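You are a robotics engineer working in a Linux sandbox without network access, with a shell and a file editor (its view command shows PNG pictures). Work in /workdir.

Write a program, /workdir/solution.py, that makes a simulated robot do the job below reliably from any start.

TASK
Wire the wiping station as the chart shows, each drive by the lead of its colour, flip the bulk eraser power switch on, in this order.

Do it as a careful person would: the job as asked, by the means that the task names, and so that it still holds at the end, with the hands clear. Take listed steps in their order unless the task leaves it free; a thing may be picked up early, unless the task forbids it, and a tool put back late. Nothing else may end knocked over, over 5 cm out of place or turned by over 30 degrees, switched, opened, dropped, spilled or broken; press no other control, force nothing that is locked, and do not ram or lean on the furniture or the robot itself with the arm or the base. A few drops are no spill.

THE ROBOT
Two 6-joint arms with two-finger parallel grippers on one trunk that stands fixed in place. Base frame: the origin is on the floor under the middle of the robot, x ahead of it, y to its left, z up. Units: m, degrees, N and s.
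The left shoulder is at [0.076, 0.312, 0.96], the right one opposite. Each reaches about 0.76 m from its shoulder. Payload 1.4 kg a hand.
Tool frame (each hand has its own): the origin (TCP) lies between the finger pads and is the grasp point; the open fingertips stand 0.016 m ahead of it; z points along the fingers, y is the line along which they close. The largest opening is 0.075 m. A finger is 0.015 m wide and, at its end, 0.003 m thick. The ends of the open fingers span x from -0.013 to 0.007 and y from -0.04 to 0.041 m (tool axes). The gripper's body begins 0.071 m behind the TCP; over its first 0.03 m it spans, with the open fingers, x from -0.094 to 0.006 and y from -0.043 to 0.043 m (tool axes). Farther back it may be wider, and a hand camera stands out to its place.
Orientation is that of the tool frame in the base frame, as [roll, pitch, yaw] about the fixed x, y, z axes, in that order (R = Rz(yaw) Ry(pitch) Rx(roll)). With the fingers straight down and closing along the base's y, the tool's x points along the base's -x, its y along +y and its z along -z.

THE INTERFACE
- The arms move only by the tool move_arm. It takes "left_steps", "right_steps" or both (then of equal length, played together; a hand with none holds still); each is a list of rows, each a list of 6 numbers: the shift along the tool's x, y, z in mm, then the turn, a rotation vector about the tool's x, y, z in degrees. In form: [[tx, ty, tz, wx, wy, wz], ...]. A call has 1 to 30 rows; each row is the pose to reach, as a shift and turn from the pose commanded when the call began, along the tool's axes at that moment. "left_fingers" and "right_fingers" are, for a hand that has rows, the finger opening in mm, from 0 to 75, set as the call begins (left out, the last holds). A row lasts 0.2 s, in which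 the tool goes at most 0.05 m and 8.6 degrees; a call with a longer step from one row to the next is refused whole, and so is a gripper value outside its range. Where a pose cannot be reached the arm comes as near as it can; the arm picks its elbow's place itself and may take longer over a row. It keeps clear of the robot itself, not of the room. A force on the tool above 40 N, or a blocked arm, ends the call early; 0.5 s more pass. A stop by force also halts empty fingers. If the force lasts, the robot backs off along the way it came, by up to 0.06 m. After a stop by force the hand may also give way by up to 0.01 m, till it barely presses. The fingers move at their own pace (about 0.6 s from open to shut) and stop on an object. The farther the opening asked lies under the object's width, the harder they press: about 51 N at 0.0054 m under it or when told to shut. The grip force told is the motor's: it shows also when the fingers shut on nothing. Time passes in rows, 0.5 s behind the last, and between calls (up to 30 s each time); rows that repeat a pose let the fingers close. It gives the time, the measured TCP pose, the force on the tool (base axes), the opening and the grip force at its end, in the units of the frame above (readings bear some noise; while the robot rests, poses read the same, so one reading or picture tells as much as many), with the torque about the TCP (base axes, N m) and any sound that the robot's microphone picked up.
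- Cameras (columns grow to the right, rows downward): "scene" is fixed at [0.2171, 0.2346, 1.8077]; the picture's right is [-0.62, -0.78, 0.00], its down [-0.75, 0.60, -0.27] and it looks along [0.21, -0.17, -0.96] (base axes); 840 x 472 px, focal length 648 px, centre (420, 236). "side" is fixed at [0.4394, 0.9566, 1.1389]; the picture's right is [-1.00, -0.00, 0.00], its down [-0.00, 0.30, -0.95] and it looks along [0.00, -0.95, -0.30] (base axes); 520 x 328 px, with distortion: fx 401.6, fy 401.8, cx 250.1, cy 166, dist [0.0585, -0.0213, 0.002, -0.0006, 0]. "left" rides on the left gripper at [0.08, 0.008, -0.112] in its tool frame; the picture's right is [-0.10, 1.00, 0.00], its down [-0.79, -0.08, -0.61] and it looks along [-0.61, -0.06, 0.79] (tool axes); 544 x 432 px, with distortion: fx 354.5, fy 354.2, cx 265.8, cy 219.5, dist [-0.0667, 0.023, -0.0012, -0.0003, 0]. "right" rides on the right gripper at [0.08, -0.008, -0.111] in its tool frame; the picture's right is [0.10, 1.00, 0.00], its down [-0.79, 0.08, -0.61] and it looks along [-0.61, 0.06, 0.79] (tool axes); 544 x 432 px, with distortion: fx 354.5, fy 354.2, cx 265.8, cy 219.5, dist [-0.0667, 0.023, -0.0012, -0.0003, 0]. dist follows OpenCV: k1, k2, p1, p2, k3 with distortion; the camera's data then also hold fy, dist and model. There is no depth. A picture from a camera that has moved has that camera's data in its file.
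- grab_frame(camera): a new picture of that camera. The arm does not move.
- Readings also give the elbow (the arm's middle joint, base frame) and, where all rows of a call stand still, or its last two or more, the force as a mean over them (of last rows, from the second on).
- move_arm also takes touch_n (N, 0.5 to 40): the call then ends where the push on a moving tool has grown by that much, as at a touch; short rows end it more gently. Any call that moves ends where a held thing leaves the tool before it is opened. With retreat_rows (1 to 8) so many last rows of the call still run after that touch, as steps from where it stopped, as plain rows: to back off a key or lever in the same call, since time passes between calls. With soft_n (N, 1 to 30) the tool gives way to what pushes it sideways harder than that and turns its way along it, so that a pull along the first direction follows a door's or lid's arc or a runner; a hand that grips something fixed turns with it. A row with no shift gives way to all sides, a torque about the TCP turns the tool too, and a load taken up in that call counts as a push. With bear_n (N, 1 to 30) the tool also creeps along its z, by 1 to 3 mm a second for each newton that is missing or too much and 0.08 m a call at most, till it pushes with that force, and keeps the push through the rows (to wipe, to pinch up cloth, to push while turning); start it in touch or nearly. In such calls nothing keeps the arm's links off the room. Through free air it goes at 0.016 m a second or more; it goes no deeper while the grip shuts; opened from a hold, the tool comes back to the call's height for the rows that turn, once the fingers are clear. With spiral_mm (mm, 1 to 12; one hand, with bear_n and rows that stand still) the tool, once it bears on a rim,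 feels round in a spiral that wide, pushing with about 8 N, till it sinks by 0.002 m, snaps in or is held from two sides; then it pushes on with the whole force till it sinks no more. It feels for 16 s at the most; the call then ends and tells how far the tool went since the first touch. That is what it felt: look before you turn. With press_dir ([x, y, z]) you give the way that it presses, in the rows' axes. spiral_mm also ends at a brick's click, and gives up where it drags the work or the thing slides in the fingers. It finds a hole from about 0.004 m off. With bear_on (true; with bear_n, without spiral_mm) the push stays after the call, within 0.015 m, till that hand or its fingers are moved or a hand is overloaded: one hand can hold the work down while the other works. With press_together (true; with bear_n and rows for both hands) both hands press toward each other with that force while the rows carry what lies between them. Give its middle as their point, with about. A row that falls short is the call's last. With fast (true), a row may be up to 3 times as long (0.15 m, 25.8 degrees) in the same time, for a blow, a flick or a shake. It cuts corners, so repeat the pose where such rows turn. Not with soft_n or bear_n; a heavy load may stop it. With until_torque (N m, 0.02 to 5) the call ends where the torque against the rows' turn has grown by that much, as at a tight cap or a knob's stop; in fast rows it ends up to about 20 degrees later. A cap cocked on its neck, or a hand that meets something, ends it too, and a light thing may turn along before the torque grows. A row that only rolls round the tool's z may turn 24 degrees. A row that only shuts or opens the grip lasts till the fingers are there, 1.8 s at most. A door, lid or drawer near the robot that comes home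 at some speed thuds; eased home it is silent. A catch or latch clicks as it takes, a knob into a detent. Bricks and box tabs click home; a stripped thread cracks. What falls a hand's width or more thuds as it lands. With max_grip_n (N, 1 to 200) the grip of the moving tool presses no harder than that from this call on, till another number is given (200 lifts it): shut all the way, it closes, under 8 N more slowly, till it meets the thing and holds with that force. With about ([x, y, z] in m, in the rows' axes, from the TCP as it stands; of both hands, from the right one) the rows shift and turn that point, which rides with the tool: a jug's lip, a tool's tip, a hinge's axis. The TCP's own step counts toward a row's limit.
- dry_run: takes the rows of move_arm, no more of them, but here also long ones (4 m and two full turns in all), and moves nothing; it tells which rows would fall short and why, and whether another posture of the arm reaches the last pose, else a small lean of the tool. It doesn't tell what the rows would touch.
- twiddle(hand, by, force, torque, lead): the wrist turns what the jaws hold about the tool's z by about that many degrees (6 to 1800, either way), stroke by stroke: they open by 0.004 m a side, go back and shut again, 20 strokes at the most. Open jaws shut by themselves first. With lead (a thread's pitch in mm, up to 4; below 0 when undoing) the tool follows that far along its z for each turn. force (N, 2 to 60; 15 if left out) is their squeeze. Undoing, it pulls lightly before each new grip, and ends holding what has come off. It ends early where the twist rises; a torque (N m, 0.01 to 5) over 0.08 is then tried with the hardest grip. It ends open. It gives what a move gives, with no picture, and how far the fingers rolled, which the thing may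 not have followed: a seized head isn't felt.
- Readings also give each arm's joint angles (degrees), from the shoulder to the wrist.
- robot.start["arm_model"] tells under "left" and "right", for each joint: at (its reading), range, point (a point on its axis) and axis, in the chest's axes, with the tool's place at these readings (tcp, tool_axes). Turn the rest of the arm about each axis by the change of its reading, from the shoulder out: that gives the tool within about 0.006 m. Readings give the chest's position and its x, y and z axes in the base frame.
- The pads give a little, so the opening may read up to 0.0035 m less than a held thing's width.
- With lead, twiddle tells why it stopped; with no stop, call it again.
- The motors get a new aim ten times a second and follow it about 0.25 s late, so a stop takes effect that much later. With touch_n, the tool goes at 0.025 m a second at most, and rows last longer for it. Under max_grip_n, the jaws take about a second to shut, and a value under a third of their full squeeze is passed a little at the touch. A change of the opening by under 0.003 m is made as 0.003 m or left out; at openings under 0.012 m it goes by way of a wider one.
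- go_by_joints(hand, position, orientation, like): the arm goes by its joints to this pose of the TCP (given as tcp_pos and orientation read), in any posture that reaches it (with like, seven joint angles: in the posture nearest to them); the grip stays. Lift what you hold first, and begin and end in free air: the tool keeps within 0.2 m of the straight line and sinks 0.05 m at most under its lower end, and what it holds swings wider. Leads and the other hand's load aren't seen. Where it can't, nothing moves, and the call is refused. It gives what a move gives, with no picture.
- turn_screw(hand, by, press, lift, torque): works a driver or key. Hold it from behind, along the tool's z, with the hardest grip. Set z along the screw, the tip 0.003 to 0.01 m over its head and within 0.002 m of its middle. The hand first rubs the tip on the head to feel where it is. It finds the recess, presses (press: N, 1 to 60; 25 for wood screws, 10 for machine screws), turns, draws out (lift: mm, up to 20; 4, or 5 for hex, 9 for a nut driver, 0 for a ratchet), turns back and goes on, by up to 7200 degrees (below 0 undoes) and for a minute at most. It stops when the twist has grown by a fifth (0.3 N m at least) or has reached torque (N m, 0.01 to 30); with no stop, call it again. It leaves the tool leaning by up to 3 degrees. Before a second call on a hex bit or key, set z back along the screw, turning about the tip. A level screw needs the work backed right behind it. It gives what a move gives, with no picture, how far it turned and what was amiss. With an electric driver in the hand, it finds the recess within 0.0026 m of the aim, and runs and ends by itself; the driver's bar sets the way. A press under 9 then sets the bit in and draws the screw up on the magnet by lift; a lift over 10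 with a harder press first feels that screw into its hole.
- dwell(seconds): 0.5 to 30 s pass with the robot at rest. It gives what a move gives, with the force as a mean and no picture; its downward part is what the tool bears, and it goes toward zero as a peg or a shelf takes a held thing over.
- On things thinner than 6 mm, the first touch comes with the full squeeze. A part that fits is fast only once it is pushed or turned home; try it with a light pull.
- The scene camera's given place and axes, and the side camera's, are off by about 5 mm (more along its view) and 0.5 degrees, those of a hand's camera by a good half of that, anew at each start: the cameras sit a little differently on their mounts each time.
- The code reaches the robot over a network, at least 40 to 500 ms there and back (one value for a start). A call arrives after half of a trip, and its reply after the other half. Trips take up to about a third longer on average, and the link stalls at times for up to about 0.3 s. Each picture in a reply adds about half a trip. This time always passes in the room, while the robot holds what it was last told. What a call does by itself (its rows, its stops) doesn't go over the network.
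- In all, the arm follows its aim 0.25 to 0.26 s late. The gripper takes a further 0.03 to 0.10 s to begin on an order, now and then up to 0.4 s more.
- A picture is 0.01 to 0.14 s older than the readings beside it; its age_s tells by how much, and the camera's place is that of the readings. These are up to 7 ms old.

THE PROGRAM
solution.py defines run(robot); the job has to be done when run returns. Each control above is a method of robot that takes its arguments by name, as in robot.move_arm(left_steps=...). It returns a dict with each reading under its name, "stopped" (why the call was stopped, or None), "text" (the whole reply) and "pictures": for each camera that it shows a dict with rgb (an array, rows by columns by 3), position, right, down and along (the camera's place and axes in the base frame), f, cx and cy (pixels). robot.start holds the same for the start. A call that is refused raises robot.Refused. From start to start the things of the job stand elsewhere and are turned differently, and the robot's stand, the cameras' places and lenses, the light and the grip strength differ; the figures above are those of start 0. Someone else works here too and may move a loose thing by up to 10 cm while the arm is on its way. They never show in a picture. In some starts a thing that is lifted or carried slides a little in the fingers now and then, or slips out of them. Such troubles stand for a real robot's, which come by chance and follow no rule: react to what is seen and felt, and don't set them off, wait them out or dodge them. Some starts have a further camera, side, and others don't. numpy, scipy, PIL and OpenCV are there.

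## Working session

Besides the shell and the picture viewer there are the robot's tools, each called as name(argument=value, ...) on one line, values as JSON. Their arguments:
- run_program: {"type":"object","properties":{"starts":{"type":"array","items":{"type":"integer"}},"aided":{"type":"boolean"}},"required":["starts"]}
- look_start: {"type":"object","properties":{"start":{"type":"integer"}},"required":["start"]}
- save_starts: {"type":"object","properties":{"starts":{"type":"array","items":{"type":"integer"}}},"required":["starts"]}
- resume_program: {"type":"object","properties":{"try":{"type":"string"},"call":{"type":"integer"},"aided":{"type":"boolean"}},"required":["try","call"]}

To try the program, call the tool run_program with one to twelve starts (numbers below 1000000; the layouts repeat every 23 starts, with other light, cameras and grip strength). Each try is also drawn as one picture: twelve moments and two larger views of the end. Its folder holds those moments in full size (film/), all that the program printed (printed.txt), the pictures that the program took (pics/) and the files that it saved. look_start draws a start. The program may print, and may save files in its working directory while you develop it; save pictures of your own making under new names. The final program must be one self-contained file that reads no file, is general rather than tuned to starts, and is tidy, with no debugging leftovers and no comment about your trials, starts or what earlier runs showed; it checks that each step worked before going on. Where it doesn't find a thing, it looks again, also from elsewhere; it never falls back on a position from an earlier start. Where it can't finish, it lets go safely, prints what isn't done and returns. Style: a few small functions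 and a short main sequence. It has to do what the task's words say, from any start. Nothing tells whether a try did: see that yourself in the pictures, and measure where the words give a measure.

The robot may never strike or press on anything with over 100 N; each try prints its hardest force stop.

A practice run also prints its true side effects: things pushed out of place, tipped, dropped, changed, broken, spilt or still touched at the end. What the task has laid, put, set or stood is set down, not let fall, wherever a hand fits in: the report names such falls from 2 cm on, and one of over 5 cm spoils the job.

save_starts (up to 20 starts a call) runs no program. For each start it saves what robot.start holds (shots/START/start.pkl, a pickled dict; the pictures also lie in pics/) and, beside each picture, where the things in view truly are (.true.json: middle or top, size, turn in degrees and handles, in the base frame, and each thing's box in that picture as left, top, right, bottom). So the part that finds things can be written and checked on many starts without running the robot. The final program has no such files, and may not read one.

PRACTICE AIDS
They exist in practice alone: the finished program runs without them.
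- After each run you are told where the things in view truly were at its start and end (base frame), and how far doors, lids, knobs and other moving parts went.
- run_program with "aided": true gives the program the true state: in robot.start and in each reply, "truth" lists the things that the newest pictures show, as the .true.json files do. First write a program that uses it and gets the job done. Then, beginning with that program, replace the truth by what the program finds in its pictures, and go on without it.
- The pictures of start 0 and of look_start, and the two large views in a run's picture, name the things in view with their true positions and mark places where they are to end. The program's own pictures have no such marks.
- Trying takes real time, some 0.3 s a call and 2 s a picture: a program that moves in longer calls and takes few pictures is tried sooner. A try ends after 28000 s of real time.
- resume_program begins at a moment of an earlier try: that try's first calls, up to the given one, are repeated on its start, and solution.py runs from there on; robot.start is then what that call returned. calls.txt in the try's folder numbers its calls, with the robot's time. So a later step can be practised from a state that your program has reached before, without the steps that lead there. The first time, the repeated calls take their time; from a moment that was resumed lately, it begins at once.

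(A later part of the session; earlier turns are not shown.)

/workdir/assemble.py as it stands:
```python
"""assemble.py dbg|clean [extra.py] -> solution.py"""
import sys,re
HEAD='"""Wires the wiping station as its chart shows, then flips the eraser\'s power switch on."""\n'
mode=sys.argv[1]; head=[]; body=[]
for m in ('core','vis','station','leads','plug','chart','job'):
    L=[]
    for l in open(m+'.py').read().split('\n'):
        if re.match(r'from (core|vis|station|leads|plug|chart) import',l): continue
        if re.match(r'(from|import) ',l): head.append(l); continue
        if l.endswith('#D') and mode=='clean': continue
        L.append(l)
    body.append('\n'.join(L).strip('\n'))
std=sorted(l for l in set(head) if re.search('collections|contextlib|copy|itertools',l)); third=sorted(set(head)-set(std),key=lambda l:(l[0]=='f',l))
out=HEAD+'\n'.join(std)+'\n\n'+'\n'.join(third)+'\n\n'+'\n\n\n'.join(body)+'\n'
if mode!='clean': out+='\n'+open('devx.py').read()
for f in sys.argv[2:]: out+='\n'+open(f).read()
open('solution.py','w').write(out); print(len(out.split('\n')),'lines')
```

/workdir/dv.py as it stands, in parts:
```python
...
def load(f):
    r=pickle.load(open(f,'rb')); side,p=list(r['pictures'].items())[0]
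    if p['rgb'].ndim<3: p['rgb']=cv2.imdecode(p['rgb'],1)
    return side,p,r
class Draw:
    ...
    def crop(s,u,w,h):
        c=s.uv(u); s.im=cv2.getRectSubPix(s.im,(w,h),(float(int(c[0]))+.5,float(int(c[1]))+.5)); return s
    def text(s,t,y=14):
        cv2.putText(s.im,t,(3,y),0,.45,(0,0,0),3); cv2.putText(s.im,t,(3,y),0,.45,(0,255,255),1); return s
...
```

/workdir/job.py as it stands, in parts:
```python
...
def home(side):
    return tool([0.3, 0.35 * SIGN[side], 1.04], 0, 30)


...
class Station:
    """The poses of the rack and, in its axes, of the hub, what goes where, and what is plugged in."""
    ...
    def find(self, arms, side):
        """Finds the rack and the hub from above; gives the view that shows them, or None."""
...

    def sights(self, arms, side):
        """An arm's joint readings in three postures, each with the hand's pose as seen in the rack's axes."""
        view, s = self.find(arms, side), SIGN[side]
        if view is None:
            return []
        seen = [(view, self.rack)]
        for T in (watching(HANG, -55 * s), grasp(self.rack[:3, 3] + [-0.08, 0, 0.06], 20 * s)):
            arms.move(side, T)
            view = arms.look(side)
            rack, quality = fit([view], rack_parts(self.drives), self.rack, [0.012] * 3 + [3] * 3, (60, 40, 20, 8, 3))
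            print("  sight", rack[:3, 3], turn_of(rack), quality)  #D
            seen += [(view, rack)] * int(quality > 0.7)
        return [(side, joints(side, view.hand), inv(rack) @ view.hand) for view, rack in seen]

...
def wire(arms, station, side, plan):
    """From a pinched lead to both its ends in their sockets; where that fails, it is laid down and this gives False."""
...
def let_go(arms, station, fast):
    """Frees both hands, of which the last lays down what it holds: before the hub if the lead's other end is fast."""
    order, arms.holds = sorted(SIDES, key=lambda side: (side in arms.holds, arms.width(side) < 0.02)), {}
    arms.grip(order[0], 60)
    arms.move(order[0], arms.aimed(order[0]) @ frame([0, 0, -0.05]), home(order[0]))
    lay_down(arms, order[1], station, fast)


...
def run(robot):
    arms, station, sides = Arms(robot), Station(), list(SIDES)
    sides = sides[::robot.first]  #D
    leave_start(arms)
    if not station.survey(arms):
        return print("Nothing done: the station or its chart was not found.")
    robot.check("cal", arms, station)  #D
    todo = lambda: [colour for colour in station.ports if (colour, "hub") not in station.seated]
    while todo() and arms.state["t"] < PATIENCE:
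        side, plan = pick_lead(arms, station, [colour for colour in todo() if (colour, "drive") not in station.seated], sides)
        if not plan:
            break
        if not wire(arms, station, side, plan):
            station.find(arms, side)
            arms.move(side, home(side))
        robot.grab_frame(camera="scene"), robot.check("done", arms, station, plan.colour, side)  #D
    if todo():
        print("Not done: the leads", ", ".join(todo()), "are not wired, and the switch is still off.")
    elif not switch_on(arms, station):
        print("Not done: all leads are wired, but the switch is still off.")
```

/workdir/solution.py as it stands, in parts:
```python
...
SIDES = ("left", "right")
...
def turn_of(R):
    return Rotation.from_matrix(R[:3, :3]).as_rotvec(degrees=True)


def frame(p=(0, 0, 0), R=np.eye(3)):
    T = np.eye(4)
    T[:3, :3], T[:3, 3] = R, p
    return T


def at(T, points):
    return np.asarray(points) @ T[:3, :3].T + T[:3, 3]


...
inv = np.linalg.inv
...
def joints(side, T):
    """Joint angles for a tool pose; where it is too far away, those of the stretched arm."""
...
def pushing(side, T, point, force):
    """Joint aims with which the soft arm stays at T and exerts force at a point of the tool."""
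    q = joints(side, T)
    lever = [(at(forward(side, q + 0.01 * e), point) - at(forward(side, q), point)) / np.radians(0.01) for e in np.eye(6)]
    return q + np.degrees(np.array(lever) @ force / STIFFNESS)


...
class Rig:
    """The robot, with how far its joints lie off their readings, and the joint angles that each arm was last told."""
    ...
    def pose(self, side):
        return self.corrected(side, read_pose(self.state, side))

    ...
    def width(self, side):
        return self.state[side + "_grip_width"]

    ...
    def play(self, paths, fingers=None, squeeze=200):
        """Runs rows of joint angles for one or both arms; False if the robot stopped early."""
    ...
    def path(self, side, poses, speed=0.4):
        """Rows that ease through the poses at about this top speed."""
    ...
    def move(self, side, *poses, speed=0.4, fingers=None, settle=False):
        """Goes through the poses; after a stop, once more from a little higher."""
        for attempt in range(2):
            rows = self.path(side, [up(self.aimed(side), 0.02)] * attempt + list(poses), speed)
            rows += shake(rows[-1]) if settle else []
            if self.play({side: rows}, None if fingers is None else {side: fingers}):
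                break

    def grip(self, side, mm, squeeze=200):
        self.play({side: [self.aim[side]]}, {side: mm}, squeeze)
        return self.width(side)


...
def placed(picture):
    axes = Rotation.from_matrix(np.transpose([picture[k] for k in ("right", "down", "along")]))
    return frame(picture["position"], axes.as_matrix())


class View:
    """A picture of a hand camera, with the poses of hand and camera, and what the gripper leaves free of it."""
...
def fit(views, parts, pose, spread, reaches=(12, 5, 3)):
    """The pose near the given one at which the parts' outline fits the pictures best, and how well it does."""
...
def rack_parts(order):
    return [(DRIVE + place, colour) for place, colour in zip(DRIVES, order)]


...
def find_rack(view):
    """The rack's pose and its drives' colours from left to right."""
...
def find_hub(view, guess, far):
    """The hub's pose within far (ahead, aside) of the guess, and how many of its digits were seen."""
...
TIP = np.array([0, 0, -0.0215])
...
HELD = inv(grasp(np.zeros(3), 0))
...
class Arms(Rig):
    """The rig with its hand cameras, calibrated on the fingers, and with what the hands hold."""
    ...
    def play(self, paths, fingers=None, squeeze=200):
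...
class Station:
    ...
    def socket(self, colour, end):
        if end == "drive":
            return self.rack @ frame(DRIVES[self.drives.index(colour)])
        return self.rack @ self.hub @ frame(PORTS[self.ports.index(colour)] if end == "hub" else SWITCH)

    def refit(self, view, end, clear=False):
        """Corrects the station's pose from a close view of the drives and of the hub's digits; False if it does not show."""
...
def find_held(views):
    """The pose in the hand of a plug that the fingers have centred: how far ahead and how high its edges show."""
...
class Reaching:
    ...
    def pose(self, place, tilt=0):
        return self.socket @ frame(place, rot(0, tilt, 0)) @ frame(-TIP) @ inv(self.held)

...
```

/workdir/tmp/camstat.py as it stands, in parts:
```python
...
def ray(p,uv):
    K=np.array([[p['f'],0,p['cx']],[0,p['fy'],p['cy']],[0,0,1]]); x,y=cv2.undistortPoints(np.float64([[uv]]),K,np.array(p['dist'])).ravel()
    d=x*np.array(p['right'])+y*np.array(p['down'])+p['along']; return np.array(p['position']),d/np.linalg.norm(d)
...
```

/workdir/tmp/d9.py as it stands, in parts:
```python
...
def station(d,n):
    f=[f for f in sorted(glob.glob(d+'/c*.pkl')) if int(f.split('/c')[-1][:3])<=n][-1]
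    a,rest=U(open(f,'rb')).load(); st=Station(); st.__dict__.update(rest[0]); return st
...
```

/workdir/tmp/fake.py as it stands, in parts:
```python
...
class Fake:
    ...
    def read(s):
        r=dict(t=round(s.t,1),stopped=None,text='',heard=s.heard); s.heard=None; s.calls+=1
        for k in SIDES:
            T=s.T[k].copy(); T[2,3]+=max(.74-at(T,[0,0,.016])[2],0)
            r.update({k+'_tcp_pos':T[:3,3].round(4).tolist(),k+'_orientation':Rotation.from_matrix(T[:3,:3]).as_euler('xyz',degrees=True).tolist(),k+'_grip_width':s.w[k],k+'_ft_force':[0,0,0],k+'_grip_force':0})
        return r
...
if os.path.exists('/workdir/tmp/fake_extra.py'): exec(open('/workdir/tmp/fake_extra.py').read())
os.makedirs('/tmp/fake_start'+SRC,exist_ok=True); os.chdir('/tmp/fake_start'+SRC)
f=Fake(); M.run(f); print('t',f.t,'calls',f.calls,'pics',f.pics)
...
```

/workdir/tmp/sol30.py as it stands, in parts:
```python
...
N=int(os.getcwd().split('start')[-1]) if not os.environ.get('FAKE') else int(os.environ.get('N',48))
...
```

```bash
cd /workdir; cp job.py old/job_clean1.py; python3 - <<'EOF'
s=open('job.py').read()
old='''        if not wire(arms, station, side, plan):
            station.find(arms, side)
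            arms.move(side, home(side))
'''
new='''        if not wire(arms, station, side, plan) and not station.find_again(arms):
            print("The station is no longer found where it stood, and leads that were wired may have come out.")
            break
'''
assert old in s; s=s.replace(old,new)
old='''    def sights(self, arms, side):
'''
new='''    def find_again(self, arms):
        """Looks for the station with one hand after the other; False if neither finds it."""
        for side in SIDES:
            view = self.find(arms, side)
            arms.move(side, home(side))
            if view is not None:
                return True
        return False

    def sights(self, arms, side):
'''
assert old in s; s=s.replace(old,new); open('job.py','w').write(s)
EOF
ls tmp/fake_extra.py 2>/dev/null && cat tmp/fake_extra.py
python3 assemble.py clean; cp solution.py old/solution_clean2.py; diff old/solution_clean1.py solution.py
cat > tmp/mockx.py <<'EOF'
"""mock with a hash of all calls; argv[4]: plain | found | gone"""
import sys,hashlib
mode=sys.argv[4]
src=open('/workdir/tmp/fake.py').read()
hook='''
H=hashlib.md5(); _mv=Fake.move_arm
def mv(s,**k): H.update(repr(k).encode()); return _mv(s,**k)
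Fake.move_arm=mv
if mode!='plain':
    _w=M.wire; N=[0]
    def w(a,st,side,plan):
        N[0]+=1
        if N[0]==2:
            M.let_go(a,st,False)
            if mode=='gone': M.find_hub=lambda v,g,f:(g,0)
            else: M.Station.find=lambda s,a,k:(print('find',k),object() if k=='right' else None)[1]
            return False
        return _w(a,st,side,plan)
    M.wire=w
'''
src=src.replace("os.makedirs('/tmp/fake_start'",hook+"os.makedirs('/tmp/fake_start'")+"\nprint(mode,H.hexdigest())"
exec(src)
EOF
mkdir -p /tmp/c1 && cp old/solution_clean1.py /tmp/c1/solution.py
(sed "s#exec(src)#exec(src.replace(\"sys.path.insert(0,'/workdir')\",\"sys.path.insert(0,'/tmp/c1')\")+\"\\\\nprint(M.__file__)\")#" tmp/mockx.py > /tmp/c1/mockx.py; timeout 200 python3 /tmp/c1/mockx.py 4 0 1 plain 2>&1 | grep -v -E "LOW SLACK|BIG TURN" | tail -4 > /tmp/c1/out.txt) &
timeout 200 python3 tmp/mockx.py 4 0 1 plain 2>&1 | grep -v -E "LOW SLACK|BIG TURN" | tail -3; wait; echo clean1:; cat /tmp/c1/out.txt
(timeout 200 python3 tmp/mockx.py 5 0 1 gone 2>&1 | grep -v -E "LOW SLACK|BIG TURN" | tail -6 > /tmp/c1/out2.txt) &
timeout 200 python3 tmp/mockx.py 4 0 1 found 2>&1 | grep -v -E "LOW SLACK|BIG TURN" | tail -6; wait; cat /tmp/c1/out2.txt
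```

```text
1320 lines
767a768,776
>     def find_again(self, arms):
>         """Looks for the station with one hand after the other; False if neither finds it."""
>         for side in SIDES:
>             view = self.find(arms, side)
>             arms.move(side, home(side))
>             if view is not None:
>                 return True
>         return False
> 
1304,1306c1313,1315
<         if not wire(arms, station, side, plan):
<             station.find(arms, side)
<             arms.move(side, home(side))
---
>         if not wire(arms, station, side, plan) and not station.find_again(arms):
>             print("The station is no longer found where it stood, and leads that were wired may have come out.")
>             break
Not done: the leads yellow, blue, red, orange, green, white are not wired, and the switch is still off.
t 227.40000000000052 calls 113 pics 58
plain 4cefe693ca4323751cf9f2e279df0932
clean1:
Not done: the leads yellow, blue, red, orange, green, white are not wired, and the switch is still off.
t 2498.200000000008 calls 1237 pics 516
plain 9c711e1e0a8e6635098db25d3a07ca77
/tmp/c1/solution.py
The station is no longer found where it stood, and leads that were wired may have come out.
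Not done: the leads yellow, blue, red, orange, green, white are not wired, and the switch is still off.
t 227.40000000000052 calls 113 pics 58
found 4cefe693ca4323751cf9f2e279df0932
The station is no longer found where it stood, and leads that were wired may have come out.
Not done: the leads yellow, blue, red, orange, green, white are not wired, and the switch is still off.
t 226.4000000000005 calls 113 pics 58
gone dc72d7bf0b429262c1c39430e1301ea5
```

```bash
cd /workdir; sed -i 's/def mv(s,\*\*k)/def move_arm(s,**k)/; s/Fake.move_arm=mv/Fake.move_arm=move_arm/' tmp/mockx.py /tmp/c1/mockx.py
(timeout 200 python3 /tmp/c1/mockx.py 4 0 1 plain 2>&1 | grep -v -E "LOW SLACK|BIG TURN" | tail -4 > /tmp/c1/out.txt) &
timeout 200 python3 tmp/mockx.py 4 0 1 plain 2>&1 | grep -v -E "LOW SLACK|BIG TURN" | tail -3; wait; echo clean1:; cat /tmp/c1/out.txt
(timeout 200 python3 tmp/mockx.py 5 0 1 gone 2>&1 | grep -v -E "LOW SLACK|BIG TURN" | tail -6 > /tmp/c1/out2.txt) &
timeout 200 python3 tmp/mockx.py 4 0 1 found 2>&1 | grep -v -E "LOW SLACK|BIG TURN" | tail -6; wait; cat /tmp/c1/out2.txt; cat devx.py | head -60; ls runs | grep -v "^03[67]" | tr '\n' ' ' | cut -c1-300
```

```text
Not done: all leads are wired, but the switch is still off.
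t 784.4999999999978 calls 361 pics 153
plain c0b0b2a213d3b938fd01cb70a1923406
clean1:
Not done: all leads are wired, but the switch is still off.
t 784.4999999999978 calls 361 pics 153
plain c0b0b2a213d3b938fd01cb70a1923406
/tmp/c1/solution.py
find left
find right
Not done: all leads are wired, but the switch is still off.
t 770.8999999999977 calls 357 pics 145
found a971493bd9fb225128529c4ba862986b
The station is no longer found where it stood, and leads that were wired may have come out.
Not done: the leads blue, red, orange, green, white are not wired, and the switch is still off.
t 175.4000000000002 calls 90 pics 46
gone d1c3123f7d90145d49257225f1563736
import sys, os, pickle, time
np.set_printoptions(precision=4, suppress=True, linewidth=170)
CAP=1600; FORCE={}
class Stop(BaseException): pass
class Rec:
    """wraps the robot: records replies, logs calls"""
    def __init__(s,robot,verbose=True):
        s.r=robot; s.start=robot.start; s.Refused=robot.Refused; s.last=robot.start; s.n=0; s.t0=time.time(); s.verbose=verbose; s.tag=''; s.truth=[]; s.force_hang={}
        s.f=open('rec.pkl','wb'); pickle.dump(('start',{},robot.start),s.f)
        n=os.getcwd().split('start')[-1]; s.first=1-2*(int(n)%2) if n.isdigit() else 1
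        if n.isdigit(): s.force_hang=dict(FORCE.get(int(n),{}))
    def __getattr__(s,name):
        def call(**k):
            f,names=sys._getframe(1),[]
            while f: names.append(f.f_code.co_name); f=f.f_back
            where=[n for n in names if n not in('look','look_past_fingers','approach','play','move','grip','together','wait','anchor')][0]
            if s.last['t']>CAP and not os.environ.get('FAKE'): raise Stop
            try: r=getattr(s.r,name)(**k)
            except s.Refused as e: print('REFUSED',name,where,str(e)[:200]); raise
            s.n+=1
            pickle.dump((name,k,{a:b for a,b in r.items() if a!='pictures'}),s.f); s.f.flush()
            if 'left_tcp_pos' in r:
                s.last=r
                hs=[h for h in ('left','right') if h+'_steps' in k or k.get('hand')==h]
                if s.verbose: print(f"  #{s.n} {name[:4]} t={r['t']} ({time.time()-s.t0:.0f}s)",*[f"{h[0]}:{r[h+'_tcp_pos']} w={r[h+'_grip_width']} F={r[h+'_ft_force']}" for h in hs],where,r['stopped'] or '',r.get('heard') or '')
                if r['stopped'] or r.get('heard') not in(None,'','snap','click'): print('EVENT',s.n,where,r['stopped'],r.get('heard'))
            if name=='grab_frame':
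                tr=r.get('truth') or []; s.truth=tr['things'] if isinstance(tr,dict) else tr
                s.tag=f"{s.n:03d}_{k['camera'][0]}{where}"+('' if 'look_past_fingers' not in names else 'A' if s.last[k['camera']+'_grip_width']<.03 else 'B')
                pics={c:dict(p,rgb=cv2.imencode('.jpg',p['rgb'],[cv2.IMWRITE_JPEG_QUALITY,97,cv2.IMWRITE_JPEG_SAMPLING_FACTOR,cv2.IMWRITE_JPEG_SAMPLING_FACTOR_444])[1]) for c,p in r['pictures'].items()}
                pickle.dump(dict(r,pictures=pics,last={a:b for a,b in s.last.items() if a!='pictures'},tag=s.tag),open(f"p{s.tag}.pkl",'wb'))
            return r
        return call
    def near(s,col,T):
        P=[t for t in s.truth if t['name']==col+' drive plug']
        if not P: return ''
        t=min(P,key=lambda t:np.linalg.norm(t['centre']-T[:3,3])); return f"TRUE {t['centre']} y{(t['yaw']-90+90)%180-90:.0f} t{t['tilt']}"
    def check(s,name,arms,*rest):
        print('CHECK',name,s.n,arms.state['t']); pickle.dump(({k:v for k,v in arms.__dict__.items() if k not in('robot','state')},[dict(vars(x)) if isinstance(x,Station) else x for x in rest]),open(f'c{s.n:03d}_{name}.pkl','wb'))
def restore(rb,f):
    d,rest=pickle.load(open(f,'rb')); a=Arms.__new__(Arms); a.__dict__.update(d); a.robot=rb; a.state=rb.start
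    st=Station(); st.__dict__.update(rest[0]); return (a,st,*rest[1:])
job_run=run
def run(robot):
    if not os.environ.get('FAKE'): sys.stdout=open('log.txt','w',buffering=1)
    try: job_run(Rec(robot,not os.environ.get('FAKE')))
    except Stop: print('CAPPED')
017_start0 017_start1 017_start10 017_start11 017_start2 017_start3 017_start4 017_start5 017_start6 017_start7 017_start8 017_start9 019_start1 019_start3 019_start4 019_start5 020_start0 020_start1 020_start2 020_start3 020_start4 020_start5 020_start6 020_start7 021_start0 021_start1 021_start2 0
```

```bash
cd /workdir; cat > tmp/probe208.py <<'EOF'
def run(robot):
    side = "left"
    print("START", robot.start["t"], "heard:", robot.start.get("heard"), "|", robot.start["text"][:600], flush=True)
    arms = Rig(robot)
    T, tip = arms.pose(side), at(HELD, TIP)

    def report(tag):
        r = robot.grab_frame(camera=side)
        tr = r.get("truth") or []
        things = tr["things"] if isinstance(tr, dict) else tr
        plugs = [{k: v for k, v in t.items() if k in ("name", "centre", "tilt") or k not in ("box", "size", "yaw", "handles", "top")}
                 for t in things if t["name"] in ("white drive plug", "blue drive plug")]
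        print(tag, "t", arms.state["t"], "dz", round(1000 * (arms.pose(side)[2, 3] - T[2, 3]), 1), "F", arms.state[side + "_ft_force"],
              "w", arms.width(side), "stop", arms.state["stopped"], "heard", repr(arms.heard), plugs, flush=True)
        arms.heard = ""

    def bear(force):
        arms.play({side: [pushing(side, T, tip, [0, 0, force * share]) for share in (0.5, 1, 1, 1, 1)]})

    report("as left")
    for force in (4, 7):
        bear(force)
        report(f"pull {force}")
    bear(-24)
    report("push 24")
    bear(0)
    arms.play({side: [joints(side, T)]}, {side: 32})
    arms.move(side, frame([-0.035, 0, 0.008]) @ T, speed=0.2)
    report("let go")
    arms.move(side, T, speed=0.15, settle=True)
    arms.grip(side, 0)
    T = arms.pose(side)
    bear(-24)
    report("gripped anew, push 24")
    for force in (7, 11, 15, 20, 27):
        bear(force)
        report(f"pull {force}")
        if arms.pose(side)[2, 3] > T[2, 3] + 0.008:
            break
EOF
python3 assemble.py clean tmp/probe208.py
python3 - <<'EOF'
import sys,pickle; sys.path.insert(0,'/workdir')
import solution as M, numpy as np
st=pickle.load(open('/workdir/shots/0/start.pkl','rb'))
class R:
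    class Refused(Exception): pass
    start=dict(st,text=st.get('text',''))
    def go_by_joints(s,**k): return dict(s.start,stopped=None)
    def move_arm(s,**k): return dict(s.start,stopped=None)
    def grab_frame(s,**k): return dict(truth=[dict(name='white drive plug',centre=[0,0,1],tilt=0,box=1)])
M.run(R())
EOF
sed -n 331,335p runs/037_start208/calls.txt
```

```text
1360 lines
START 0.0 heard: None | t: 0.0
left_tcp_pos: [0.2482, 0.48, 1.0008]
left_orientation: [179.5, -0.3, -179.4]
left_ft_force: [-0.7, 0.3, -0.4]
left_wrist_torque: [-0.01, -0.03, 0.04]
left_grip_width: 0.0749
left_grip_force: 0.1
left_joint angles: [-37.6, 4.8, 0.0, 94.9, 80.2, 90.6, -37.0]
left_elbow: [0.0941, 0.3258, 1.223]
right_tcp_pos: [0.2543, -0.0953, 1.0038]
right_orientation: [179.5, -0.2, -179.2]
right_ft_force: [-1.4, 0.3, -0.5]
right_wrist_torque: [0.01, -0.02, 0.0]
right_grip_width: 0.0749
right_grip_force: 0.0
right_joint angles: [40.5, 9.3, 0.0, 89.1, 81.4, 89.5, 39.7]
right_elbow: [0.1079, -0.259, 1.221]

as left t 0.0 dz 0.0 F [-0.7, 0.3, -0.4] w 0.0749 stop None heard '' [{'name': 'white drive plug', 'centre': [0, 0, 1], 'tilt': 0}]
pull 4 t 0.0 dz 0.0 F [-0.7, 0.3, -0.4] w 0.0749 stop None heard '' [{'name': 'white drive plug', 'centre': [0, 0, 1], 'tilt': 0}]
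pull 7 t 0.0 dz 0.0 F [-0.7, 0.3, -0.4] w 0.0749 stop None heard '' [{'name': 'white drive plug', 'centre': [0, 0, 1], 'tilt': 0}]
push 24 t 0.0 dz 0.0 F [-0.7, 0.3, -0.4] w 0.0749 stop None heard '' [{'name': 'white drive plug', 'centre': [0, 0, 1], 'tilt': 0}]
let go t 0.0 dz 0.0 F [-0.7, 0.3, -0.4] w 0.0749 stop None heard '' [{'name': 'white drive plug', 'centre': [0, 0, 1], 'tilt': 0}]
gripped anew, push 24 t 0.0 dz 0.0 F [-0.7, 0.3, -0.4] w 0.0749 stop None heard '' [{'name': 'white drive plug', 'centre': [0, 0, 1], 'tilt': 0}]
pull 7 t 0.0 dz 0.0 F [-0.7, 0.3, -0.4] w 0.0749 stop None heard '' [{'name': 'white drive plug', 'centre': [0, 0, 1], 'tilt': 0}]
pull 11 t 0.0 dz 0.0 F [-0.7, 0.3, -0.4] w 0.0749 stop None heard '' [{'name': 'white drive plug', 'centre': [0, 0, 1], 'tilt': 0}]
pull 15 t 0.0 dz 0.0 F [-0.7, 0.3, -0.4] w 0.0749 stop None heard '' [{'name': 'white drive plug', 'centre': [0, 0, 1], 'tilt': 0}]
pull 20 t 0.0 dz 0.0 F [-0.7, 0.3, -0.4] w 0.0749 stop None heard '' [{'name': 'white drive plug', 'centre': [0, 0, 1], 'tilt': 0}]
pull 27 t 0.0 dz 0.0 F [-0.7, 0.3, -0.4] w 0.0749 stop None heard '' [{'name': 'white drive plug', 'centre': [0, 0, 1], 'tilt': 0}]
331 668.2 s move_arm
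332 668.4 s grab_frame
333 671.4 s move_arm
334 672.8 s move_arm
335 676.2 s move_arm
```

resume_program(try="037_start208", call=333, aided=true)

```text
start 208: the program ran to its end; ended at 708 s after 32 calls; force stops 0; side effects: wiping white lead a is still touched; wiping white lead is still touched; picture: runs/038_start208/film.png
truly, at the start (base frame, m): red drive lead middle [0.468, 0.415, 0.744]; red drive plug middle [0.456, 0.31, 0.745], turned -172.0 degrees; red drive plug middle [0.506, 0.317, 0.745], turned -173.0 degrees; yellow drive lead middle [0.385, 0.335, 0.743]; yellow drive plug middle [0.36, 0.233, 0.745], turned 180.0 degrees; yellow drive plug middle [0.41, 0.233, 0.745], turned 180.0 degrees; green drive lead middle [0.501, 0.346, 0.743]; green drive plug middle [0.476, 0.244, 0.745], turned 179.0 degrees; green drive plug middle [0.525, 0.243, 0.745], turned 179.0 degrees; blue drive lead middle [0.606, -0.21, 0.744]; blue drive plug middle [0.615, -0.104, 0.745], turned -17.0 degrees; blue drive plug middle [0.662, -0.122, 0.745], turned -19.0 degrees; white drive lead middle [0.415, -0.297, 0.743]; white drive plug middle [0.377, -0.199, 0.745], turned 7.0 degrees; white drive plug middle [0.427, -0.193, 0.745], turned 7.0 degrees; orange drive lead middle [0.551, -0.244, 0.743]
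truly, at the end (base frame, m): red drive lead middle [0.537, 0.104, 0.878]; red drive plug middle [0.56, 0.175, 0.857], turned 95.0 degrees; red drive plug middle [0.446, 0.083, 0.781], turned 98.0 degrees; yellow drive lead middle [0.525, 0.104, 0.853]; yellow drive plug middle [0.565, 0.131, 0.857], turned 95.0 degrees; yellow drive plug middle [0.432, 0.158, 0.781], turned 98.0 degrees; green drive lead middle [0.551, 0.021, 0.871]; green drive plug middle [0.569, 0.088, 0.857], turned 95.0 degrees; green drive plug middle [0.459, 0.008, 0.781], turned 99.0 degrees; blue drive lead middle [0.524, 0.031, 0.853]; blue drive plug middle [0.441, 0.12, 0.781], turned 100.0 degrees; blue drive plug middle [0.573, 0.043, 0.858], turned 95.0 degrees; white drive lead middle [0.611, -0.079, 1.065]; white drive plug middle [0.519, -0.136, 0.965], turned 135.0 degrees; white drive plug middle [0.62, -0.022, 1.078], turned 128.0 degrees; orange drive lead middle [0.544, -0.247, 0.743]
 [0.569, 0.004, 0.857], 'tilt': 2, 'foot_top_z': [0.835, 0.879]}]
pull 7 t 696.3 dz 0.9 F [-0.7, 1.3, -6.7] w 0.0165 stop None heard '' [{'name': 'blue drive plug', 'centre': [0.435, 0.12, 0.781], 'tilt': 1, 'foot_top_z': [0.759, 0.802]}, {'name': 'blue drive plug', 'centre': [0.567, 0.047, 0.857], 'tilt': 1, 'foot_top_z': [0.835, 0.878]}, {'name': 'white drive plug', 'centre': [0.519, -0.136, 0.965], 'tilt': 1, 'foot_top_z': [0.944, 0.987]}, {'name': 'white drive plug', 'centre': [0.569, 0.004, 0.857], 'tilt': 2, 'foot_top_z': [0.835, 0.879]}]
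pull 11 t 699.6 dz -1.4 F [0.5, -0.4, -0.4] w 0.0165 stop None heard '' [{'name': 'blue drive plug', 'centre': [0.435, 0.12, 0.781], 'tilt': 1, 'foot_top_z': [0.759, 0.802]}, {'name': 'blue drive plug', 'centre': [0.567, 0.047, 0.857], 'tilt': 1, 'foot_top_z': [0.835, 0.878]}, {'name': 'white drive plug', 'centre': [0.519, -0.136, 0.965], 'tilt': 1, 'foot_top_z': [0.943, 0.987]}, {'name': 'white drive plug', 'centre': [0.569, 0.004, 0.857], 'tilt': 2, 'foot_top_z': [0.835, 0.879]}]
pull 15 t 702.8 dz -1.5 F [1.3, 0.8, -1.3] w 0.0165 stop None heard '' [{'name': 'blue drive plug', 'centre': [0.435, 0.12, 0.781], 'tilt': 1, 'foot_top_z': [0.759, 0.802]}, {'name': 'blue drive plug', 'centre': [0.567, 0.047, 0.857], 'tilt': 1, 'foot_top_z': [0.835, 0.878]}, {'name': 'white drive plug', 'centre': [0.519, -0.136, 0.965], 'tilt': 1, 'foot_top_z': [0.943, 0.987]}, {'name': 'white drive plug', 'centre': [0.569, 0.004, 0.857], 'tilt': 2, 'foot_top_z': [0.835, 0.879]}]
pull 20 t 706.1 dz -1.3 F [1.3, 0.1, -0.1] w 0.0165 stop None heard '' [{'name': 'blue drive plug', 'centre': [0.435, 0.12, 0.781], 'tilt': 1, 'foot_top_z': [0.759, 0.802]}, {'name': 'blue drive plug', 'centre': [0.567, 0.047, 0.857], 'tilt': 1, 'foot_top_z': [0.835, 0.878]}, {'name': 'white drive plug', 'centre': [0.519, -0.136, 0.965], 'tilt': 1, 'foot_top_z': [0.943, 0.987]}, {'name': 'white drive plug', 'centre': [0.569, 0.004, 0.857], 'tilt': 2, 'foot_top_z': [0.835, 0.879]}]
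pull 27 t 708.0 dz 243.0 F [-1.1, 0.2, -1.2] w 0.002 stop None heard 'pop' [{'name': 'blue drive plug', 'centre': [0.441, 0.12, 0.781], 'tilt': 6, 'foot_top_z': [0.759, 0.804]}, {'name': 'blue drive plug', 'centre': [0.573, 0.043, 0.858], 'tilt': 3, 'foot_top_z': [0.836, 0.88]}, {'name': 'white drive plug', 'centre': [0.519, -0.136, 0.965], 'tilt': 1, 'foot_top_z': [0.943, 0.987]}, {'name': 'white drive plug', 'centre': [0.62, -0.022, 1.078], 'tilt': 21, 'foot_top_z': [1.055, 1.102]}]
```

```bash
cd /workdir; cp old/solution_clean2.py solution.py; md5sum solution.py; ls runs | tail -2; cat runs/038*/printed.txt | cut -c1-700
```

```text
da14a8084eac379defe3ef7ecdb2d349  solution.py
037_start211
038_start208
START 671.4 heard: snap | t: 671.4
left_tcp_pos: [0.5577, 0.003, 0.8598]
left_orientation: [-179.5, 58.7, -177.8]
left_ft_force: [-4.4, 5.0, -1.3]
left_wrist_torque: [-0.13, -0.04, 0.05]
left_grip_width: 0.016
left_grip_force: 58.6
left_joint angles: [38.4, 44.0, 0.0, 88.1, -3.7, 123.3, 23.9]
left_elbow: [0.2189, 0.174, 1.15]
right_tcp_pos: [0.5108, -0.1407, 0.9788]
right_orientation: [172.8, 57.8, -142.2]
right_ft_force: [-3.3, 0.4, -0.2]
right_wrist_torque: [0.01, -0.05, -0.04]
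right_grip_width: 0.016
right_grip_force: 59.3
right_joint angles: [10.9, 12.5, 0.0, 107.1, 7.8, 60.5, -16.1]
right_elbow: [0.1358, -0.2851, 
as left t 673.1 dz 0.0 F [0.4, -0.1, -1.4] w 0.016 stop None heard '' [{'name': 'blue drive plug', 'centre': [0.435, 0.12, 0.781], 'tilt': 1, 'foot_top_z': [0.759, 0.802]}, {'name': 'blue drive plug', 'centre': [0.567, 0.048, 0.857], 'tilt': 1, 'foot_top_z': [0.835, 0.878]}, {'name': 'white drive plug', 'centre': [0.519, -0.135, 0.966], 'tilt': 1, 'foot_top_z': [0.944, 0.987]}, {'name': 'white drive plug', 'centre': [0.569, 0.004, 0.859], 'tilt': 2, 'foot_top_z': [0.837, 0.88]}]
pull 4 t 675.0 dz 1.4 F [-1.5, 0.8, -3.5] w 0.016 stop None heard '' [{'name': 'blue drive plug', 'centre': [0.435, 0.12, 0.781], 'tilt': 1, 'foot_top_z': [0.759, 0.802]}, {'name': 'blue drive plug', 'centre': [0.567, 0.048, 0.857], 'tilt': 1, 'foot_top_z': [0.835, 0.878]}, {'name': 'white drive plug', 'centre': [0.519, -0.135, 0.966], 'tilt': 1, 'foot_top_z': [0.944, 0.987]}, {'name': 'white drive plug', 'centre': [0.569, 0.004, 0.859], 'tilt': 2, 'foot_top_z': [0.837, 0.88]}]
pull 7 t 676.9 dz 2.7 F [-1.4, 2.1, -6.5] w 0.016 stop None heard '' [{'name': 'blue drive plug', 'centre': [0.435, 0.12, 0.781], 'tilt': 1, 'foot_top_z': [0.759, 0.802]}, {'name': 'blue drive plug', 'centre': [0.567, 0.048, 0.857], 'tilt': 1, 'foot_top_z': [0.835, 0.878]}, {'name': 'white drive plug', 'centre': [0.52, -0.135, 0.966], 'tilt': 1, 'foot_top_z': [0.944, 0.987]}, {'name': 'white drive plug', 'centre': [0.569, 0.004, 0.859], 'tilt': 2, 'foot_top_z': [0.837, 0.881]}]
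push 24 t 678.2 dz 0.4 F [-0.3, 0.4, -1.0] w 0.016 stop None heard '' [{'name': 'blue drive plug', 'centre': [0.435, 0.12, 0.781], 'tilt': 1, 'foot_top_z': [0.759, 0.802]}, {'name': 'blue drive plug', 'centre': [0.567, 0.048, 0.857], 'tilt': 1, 'foot_top_z': [0.835, 0.878]}, {'name': 'white drive plug', 'centre': [0.519, -0.136, 0.965], 'tilt': 1, 'foot_top_z': [0.944, 0.987]}, {'name': 'white drive plug', 'centre': [0.569, 0.004, 0.859], 'tilt': 2, 'foot_top_z': [0.837, 0.881]}]
let go t 682.2 dz -3.8 F [4.5, -4.5, -1.4] w 0.032 stop None heard '' [{'name': 'blue drive plug', 'centre': [0.435, 0.12, 0.781], 'tilt': 1, 'foot_top_z': [0.759, 0.802]}, {'name': 'blue drive plug', 'centre': [0.567, 0.048, 0.857], 'tilt': 1, 'foot_top_z': [0.835, 0.878]}, {'name': 'white drive plug', 'centre': [0.519, -0.136, 0.965], 'tilt': 1, 'foot_top_z': [0.944, 0.987]}, {'name': 'white drive plug', 'centre': [0.569, 0.004, 0.859], 'tilt': 2, 'foot_top_z': [0.837, 0.881]}]
gripped anew, push 24 t 694.4 dz -2.1 F [-0.4, 0.2, -0.4] w 0.0165 stop None heard '' [{'name': 'blue drive plug', 'centre': [0.435, 0.12, 0.781], 'tilt': 1, 'foot_top_z': [0.759, 0.802]}, {'name': 'blue drive plug', 'centre': [0.567, 0.047, 0.857], 'tilt': 1, 'foot_top_z': [0.835, 0.878]}, {'name': 'white drive plug', 'centre': [0.519, -0.136, 0.965], 'tilt': 1, 'foot_top_z': [0.944, 0.987]}, {'name': 'white drive plug', 'centre': [0.569, 0.004, 0.857], 'tilt': 2, 'foot_top_z': [0.835, 0.879]}]
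pull 7 t 696.3 dz 0.9 F [-0.7, 1.3, -6.7] w 0.0165 stop None heard '' [{'name': 'blue drive plug', 'centre': [0.435, 0.12, 0.781], 'tilt': 1, 'foot_top_z': [0.759, 0.802]}, {'name': 'blue drive plug', 'centre': [0.567, 0.047, 0.857], 'tilt': 1, 'foot_top_z': [0.835, 0.878]}, {'name': 'white drive plug', 'centre': [0.519, -0.136, 0.965], 'tilt': 1, 'foot_top_z': [0.944, 0.987]}, {'name': 'white drive plug', 'centre': [0.569, 0.004, 0.857], 'tilt': 2, 'foot_top_z': [0.835, 0.879]}]
pull 11 t 699.6 dz -1.4 F [0.5, -0.4, -0.4] w 0.0165 stop None heard '' [{'name': 'blue drive plug', 'centre': [0.435, 0.12, 0.781], 'tilt': 1, 'foot_top_z': [0.759, 0.802]}, {'name': 'blue drive plug', 'centre': [0.567, 0.047, 0.857], 'tilt': 1, 'foot_top_z': [0.835, 0.878]}, {'name': 'white drive plug', 'centre': [0.519, -0.136, 0.965], 'tilt': 1, 'foot_top_z': [0.943, 0.987]}, {'name': 'white drive plug', 'centre': [0.569, 0.004, 0.857], 'tilt': 2, 'foot_top_z': [0.835, 0.879]}]
pull 15 t 702.8 dz -1.5 F [1.3, 0.8, -1.3] w 0.0165 stop None heard '' [{'name': 'blue drive plug', 'centre': [0.435, 0.12, 0.781], 'tilt': 1, 'foot_top_z': [0.759, 0.802]}, {'name': 'blue drive plug', 'centre': [0.567, 0.047, 0.857], 'tilt': 1, 'foot_top_z': [0.835, 0.878]}, {'name': 'white drive plug', 'centre': [0.519, -0.136, 0.965], 'tilt': 1, 'foot_top_z': [0.943, 0.987]}, {'name': 'white drive plug', 'centre': [0.569, 0.004, 0.857], 'tilt': 2, 'foot_top_z': [0.835, 0.879]}]
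pull 20 t 706.1 dz -1.3 F [1.3, 0.1, -0.1] w 0.0165 stop None heard '' [{'name': 'blue drive plug', 'centre': [0.435, 0.12, 0.781], 'tilt': 1, 'foot_top_z': [0.759, 0.802]}, {'name': 'blue drive plug', 'centre': [0.567, 0.047, 0.857], 'tilt': 1, 'foot_top_z': [0.835, 0.878]}, {'name': 'white drive plug', 'centre': [0.519, -0.136, 0.965], 'tilt': 1, 'foot_top_z': [0.943, 0.987]}, {'name': 'white drive plug', 'centre': [0.569, 0.004, 0.857], 'tilt': 2, 'foot_top_z': [0.835, 0.879]}]
pull 27 t 708.0 dz 243.0 F [-1.1, 0.2, -1.2] w 0.002 stop None heard 'pop' [{'name': 'blue drive plug', 'centre': [0.441, 0.12, 0.781], 'tilt': 6, 'foot_top_z': [0.759, 0.804]}, {'name': 'blue drive plug', 'centre': [0.573, 0.043, 0.858], 'tilt': 3, 'foot_top_z': [0.836, 0.88]}, {'name': 'white drive plug', 'centre': [0.519, -0.136, 0.965], 'tilt': 1, 'foot_top_z': [0.943, 0.987]}, {'name': 'white drive plug', 'centre': [0.62, -0.022, 1.078], 'tilt': 21, 'foot_top_z': [1.055, 1.102]}]
```

save_starts(starts=[206])

```text
shots/206: start.pkl, pics/000_scene.true.json, pics/000_right.true.json, pics/000_left.true.json, pics/000_side.true.json
```

```bash
cd /workdir; cat > tmp/seatstat.py <<'EOF'
import glob,re,numpy as np
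rows=[]
for f in sorted(glob.glob('runs/03[3-6]_*/log.txt')):
    seq=[];first=True
    for l in open(f):
        if l.startswith('   held'): held=[float(v) for v in re.findall(r'-?\d+\.?\d*',l)[:3]]; seq=[]; cur=None
        m=re.match(r'\s+(\w+) (hub|drive) (\S+) q .* miss \[([^\]]*)\]',l)
        if m: seq.append((m[1],m[2],m[3],[float(v) for v in m[4].split()]))
        if l.startswith('SEAT') and seq:
            if cur is None: cur=dict(f=f,end=seq[-1][1],col=seq[-1][0],tag=seq[-1][2],at=seq[-1][3],before=seq[-2][3] if len(seq)>1 else None,held=held,n=0,snap=False); rows.append(cur)
            cur['n']+=1; cur['snap']='snap' in l
for end in('hub','drive'):
    R=[r for r in rows if r['end']==end]; x=np.array([r['at'][0] for r in R])
    print(end,len(R),'x pct',np.percentile(x,[0,5,25,50,75,95,100]).round(1))
    for lo,hi in((-9,-5),(-5,-4),(-4,-3),(-3,-2),(-2,0),(0,9)):
        S=[r for r in R if lo<=r['at'][0]<hi]
        if S: print('  x',lo,hi,len(S),'mean pushes',round(np.mean([r['n'] for r in S]),2),'no snap',sum(not r['snap'] for r in S))
    for r in R:
        if not r['snap'] or r['at'][0]<-5: print('   ',r)
EOF
python3 tmp/seatstat.py
cat > tmp/re206.py <<'EOF'
import sys,json,pickle; sys.path.insert(0,'/workdir')
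from solution import *
from PIL import Image
st=pickle.load(open('shots/206/start.pkl','rb'))
class R:
    start=st
    class Refused(Exception): pass
    def go_by_joints(s,**k): return st
a=Arms(R())
def view(n,w):
    side=n.split('_')[1]; f='runs/037_start206/pics/'+n
    p=json.load(open(f+'.json')); p['rgb']=np.asarray(Image.open(f+'.png').convert('RGB'))
    return View(p,placed(p)@inv(a.told[side]),a.mount[side],w)
S=Station(); S.drives=['red','yellow','green','blue','white','orange']; S.ports=['yellow','blue','red','orange','green','white']
import glob,os
n0=sorted(os.path.basename(f)[:-4] for f in glob.glob('runs/037_start206/pics/0[0-2]*_right.png'))[2]
v=view(n0,.075); S.rack,o,q=find_rack(v); h,d=find_hub(v,S.rack@frame([-0.105,0,-0.0755]),(0.04,0.07)); S.hub=inv(S.rack)@h; print(n0,q,d)
r0=S.rack
for col,names in(('blue','373 375 377 379 381'),('white','441 443 446 448 450 452')):
    V=[view(n+'_right',.016) for n in names.split()]
    S.rack=fit([V[0]],rack_parts(S.drives),r0,[0.015]*3+[3]*3,(60,40,20,8,3))[0]
    held=find_held(V[:2]); print(col,'held',((inv(HELD)@held)[:3,3]*1000).round(1))
    for k,(n,v) in enumerate(zip(names.split(),V)):
        ok=S.refit(v,'hub',k<2); seen=inv(S.socket(col,'hub'))@v.hand
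        print(' ',n,ok,(at(seen@held,TIP)*1000).round(1),turn_of(seen@held).round(1),'held now',((inv(HELD)@find_held([v]))[:3,3]*1000).round(1))
EOF
python3 tmp/re206.py; grep -n "^TIP\|^CREASES" -A3 plug.py | head -20
```

```text
hub 72 x pct [-3.5 -2.2 -1.4 -0.6  0.   1.4  4.9]
  x -4 -3 1 mean pushes 1.0 no snap 0
  x -3 -2 3 mean pushes 1.0 no snap 0
  x -2 0 48 mean pushes 1.1 no snap 0
  x 0 9 20 mean pushes 1.05 no snap 0
drive 71 x pct [-4.  -2.2 -1.7 -1.1 -0.7  0.3  3.6]
  x -4 -3 1 mean pushes 1.0 no snap 0
  x -3 -2 9 mean pushes 1.0 no snap 0
  x -2 0 54 mean pushes 1.11 no snap 0
  x 0 9 7 mean pushes 1.0 no snap 0
023_right 1.0087603388978392 6
blue held [-1.   0.  -1.7]
  373 True [-40.1   2.   42.6] [ 0.   0.3 -0.5] held now [-1.   0.  -1.7]
  375 True [ 3.  -8.8 17.7] [-0.5  0.1 -1.2] held now [-1.   0.  -1.7]
  377 True [ 6.6  2.  -0.2] [-0.3  0.6  0.4] held now [ 0.   0.  -1.7]
  379 True [ 5.5 -1.  -0.2] [-0.3  0.6  0.6] held now [ 0.   0.  -1.7]
  381 True [ 1.2 -0.3 -3.9] [ 0.6  0.2 -0.5] held now [-1.   0.  -1.7]
white held [ 8.  0. -5.]
  441 True [-32.2   2.3  32.1] [0.  0.1 0.5] held now [ 8.  0. -5.]
  443 True [12.4 -6.5 13.5] [-0.4  0.5  0.2] held now [ 8.  0. -5.]
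  446 True [ 7.4 -0.6 -0.1] [-0.2  0.4  1.1] held now [ 6.  0. -5.]
  448 True [ 8.   1.8 -0.2] [0.1 0.2 0.9] held now [ 6.  0. -5.]
  450 True [-3.6  0.5 -3.9] [-0.3  0.2  0.9] held now [ 6.   0.  -4.7]
  452 True [-17.3  -0.3 -15.4] [-1.8  1.8  1.5] held now [ 4.   0.  10.9]
11:TIP = np.array([0, 0, -0.0215])
12-# Edges of a held plug that face the camera: x, then y and z of both ends (mm), and a weight.
13:CREASES = np.array([[-2.4, -4.5, -21.5, 4.5, -21.5, 1], [-4, -4.5, -12.6, 4.5, -12.6, 1]] + [
14-    line for s in (-1, 1) for line in ([-3.3, 4.5 * s, 11.9, 6.5 * s, 11.9, 0.5], [-2.3, 6 * s, -20, 6 * s, -14, 1],
15-                                       [-3.3, 8.5 * s, -10, 8.5 * s, 10, 1], [0, 3.6 * s, 13, 2.7 * s, 20.5, 0.5])])
16-
```

```bash
cd /workdir; cat > tmp/heldstat.py <<'EOF'
import sys,glob,os,json,re,pickle; sys.path.insert(0,'/workdir')
import numpy as np
H=[];C=[]
for f in sorted(glob.glob('runs/03[3-6]_*/log.txt')):
    for l in open(f):
        if l.startswith('   held'): H.append([float(v) for v in re.findall(r'-?\d+\.?\d*',l)[:4]])
        if l.startswith('CAUGHT'): C.append([float(v) for v in re.findall(r'-?\d+\.?\d*',l)[:4]])
H=np.array(H);C=np.array(C)
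print('at socket x',dict(zip(*np.unique(H[:,0],return_counts=True))));print('z pct',np.percentile(H[:,2],[0,5,50,95,100]),'w',np.percentile(H[:,3],[0,5,50,95,100]))
print('caught off x',dict(zip(*np.unique(C[:,1],return_counts=True))));print('z pct',np.percentile(C[:,3],[0,5,50,95,100]))
src=open('tmp/re206.py').read().split('S=Station()')[0]; exec(src)
for n in('420_right','424_right','409_left','427_left','441_right','443_right'):
    print(n,((inv(HELD)@find_held([view(n,.016)]))[:3,3]*1000).round(1))
EOF
python3 tmp/heldstat.py | sed 's/np.float64//g; s/np.int64//g'; python3 - <<'EOF'
from PIL import Image, ImageDraw
import numpy as np
names='420_right 424_right 441_right 443_right 373_right 375_right'.split()
o=Image.new('RGB',(1680,420))
for i,n in enumerate(names):
    a=np.asarray(Image.open(f'/workdir/runs/037_start206/pics/{n}.png').convert('RGB').crop((198,95,318,275)).rotate(180)).astype(float)
    im=Image.fromarray((255*(a/255)**0.7).astype('uint8')).resize((280,420),Image.LANCZOS)
    ImageDraw.Draw(im).text((5,5),n,fill=(255,0,0)); o.paste(im,(280*i,0))
o.save('/workdir/tmp/z206b.png')
EOF
```

```text
at socket x {(-9.0): (1), (-7.0): (2), (-6.0): (1), (-5.0): (8), (-4.0): (16), (-3.0): (25), (-2.0): (22), (-1.0): (19), (-0.0): (17), (1.0): (15), (2.0): (6), (3.0): (8), (4.0): (2), (5.0): (1), (10.0): (1)}
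z pct [-5.6 -4.7 -2.6  0.4  1.3] w [0.0159 0.0159 0.016  0.0163 0.0164]
caught off x {(-14.0): (1), (-12.0): (1), (-11.0): (2), (-9.0): (2), (-8.0): (3), (-7.0): (2), (-6.0): (1), (-5.0): (7), (-4.0): (6), (-3.0): (14), (-2.0): (23), (-1.0): (21), (0.0): (28), (1.0): (23), (2.0): (18), (3.0): (20), (4.0): (8), (5.0): (11), (6.0): (9), (7.0): (4), (8.0): (7), (9.0): (3), (10.0): (5), (11.0): (1), (12.0): (2), (13.0): (1), (14.0): (1), (15.0): (1), (16.0): (3)}
z pct [-11.1  -4.5  -0.6   3.9  12.9]
420_right [-10.    0.    0.4]
424_right [-6.   0.  -3.5]
409_left [-6.   0.  -1.7]
427_left [-1.   0.  -1.4]
441_right [ 8.  0. -5.]
443_right [ 8.  0. -5.]
```

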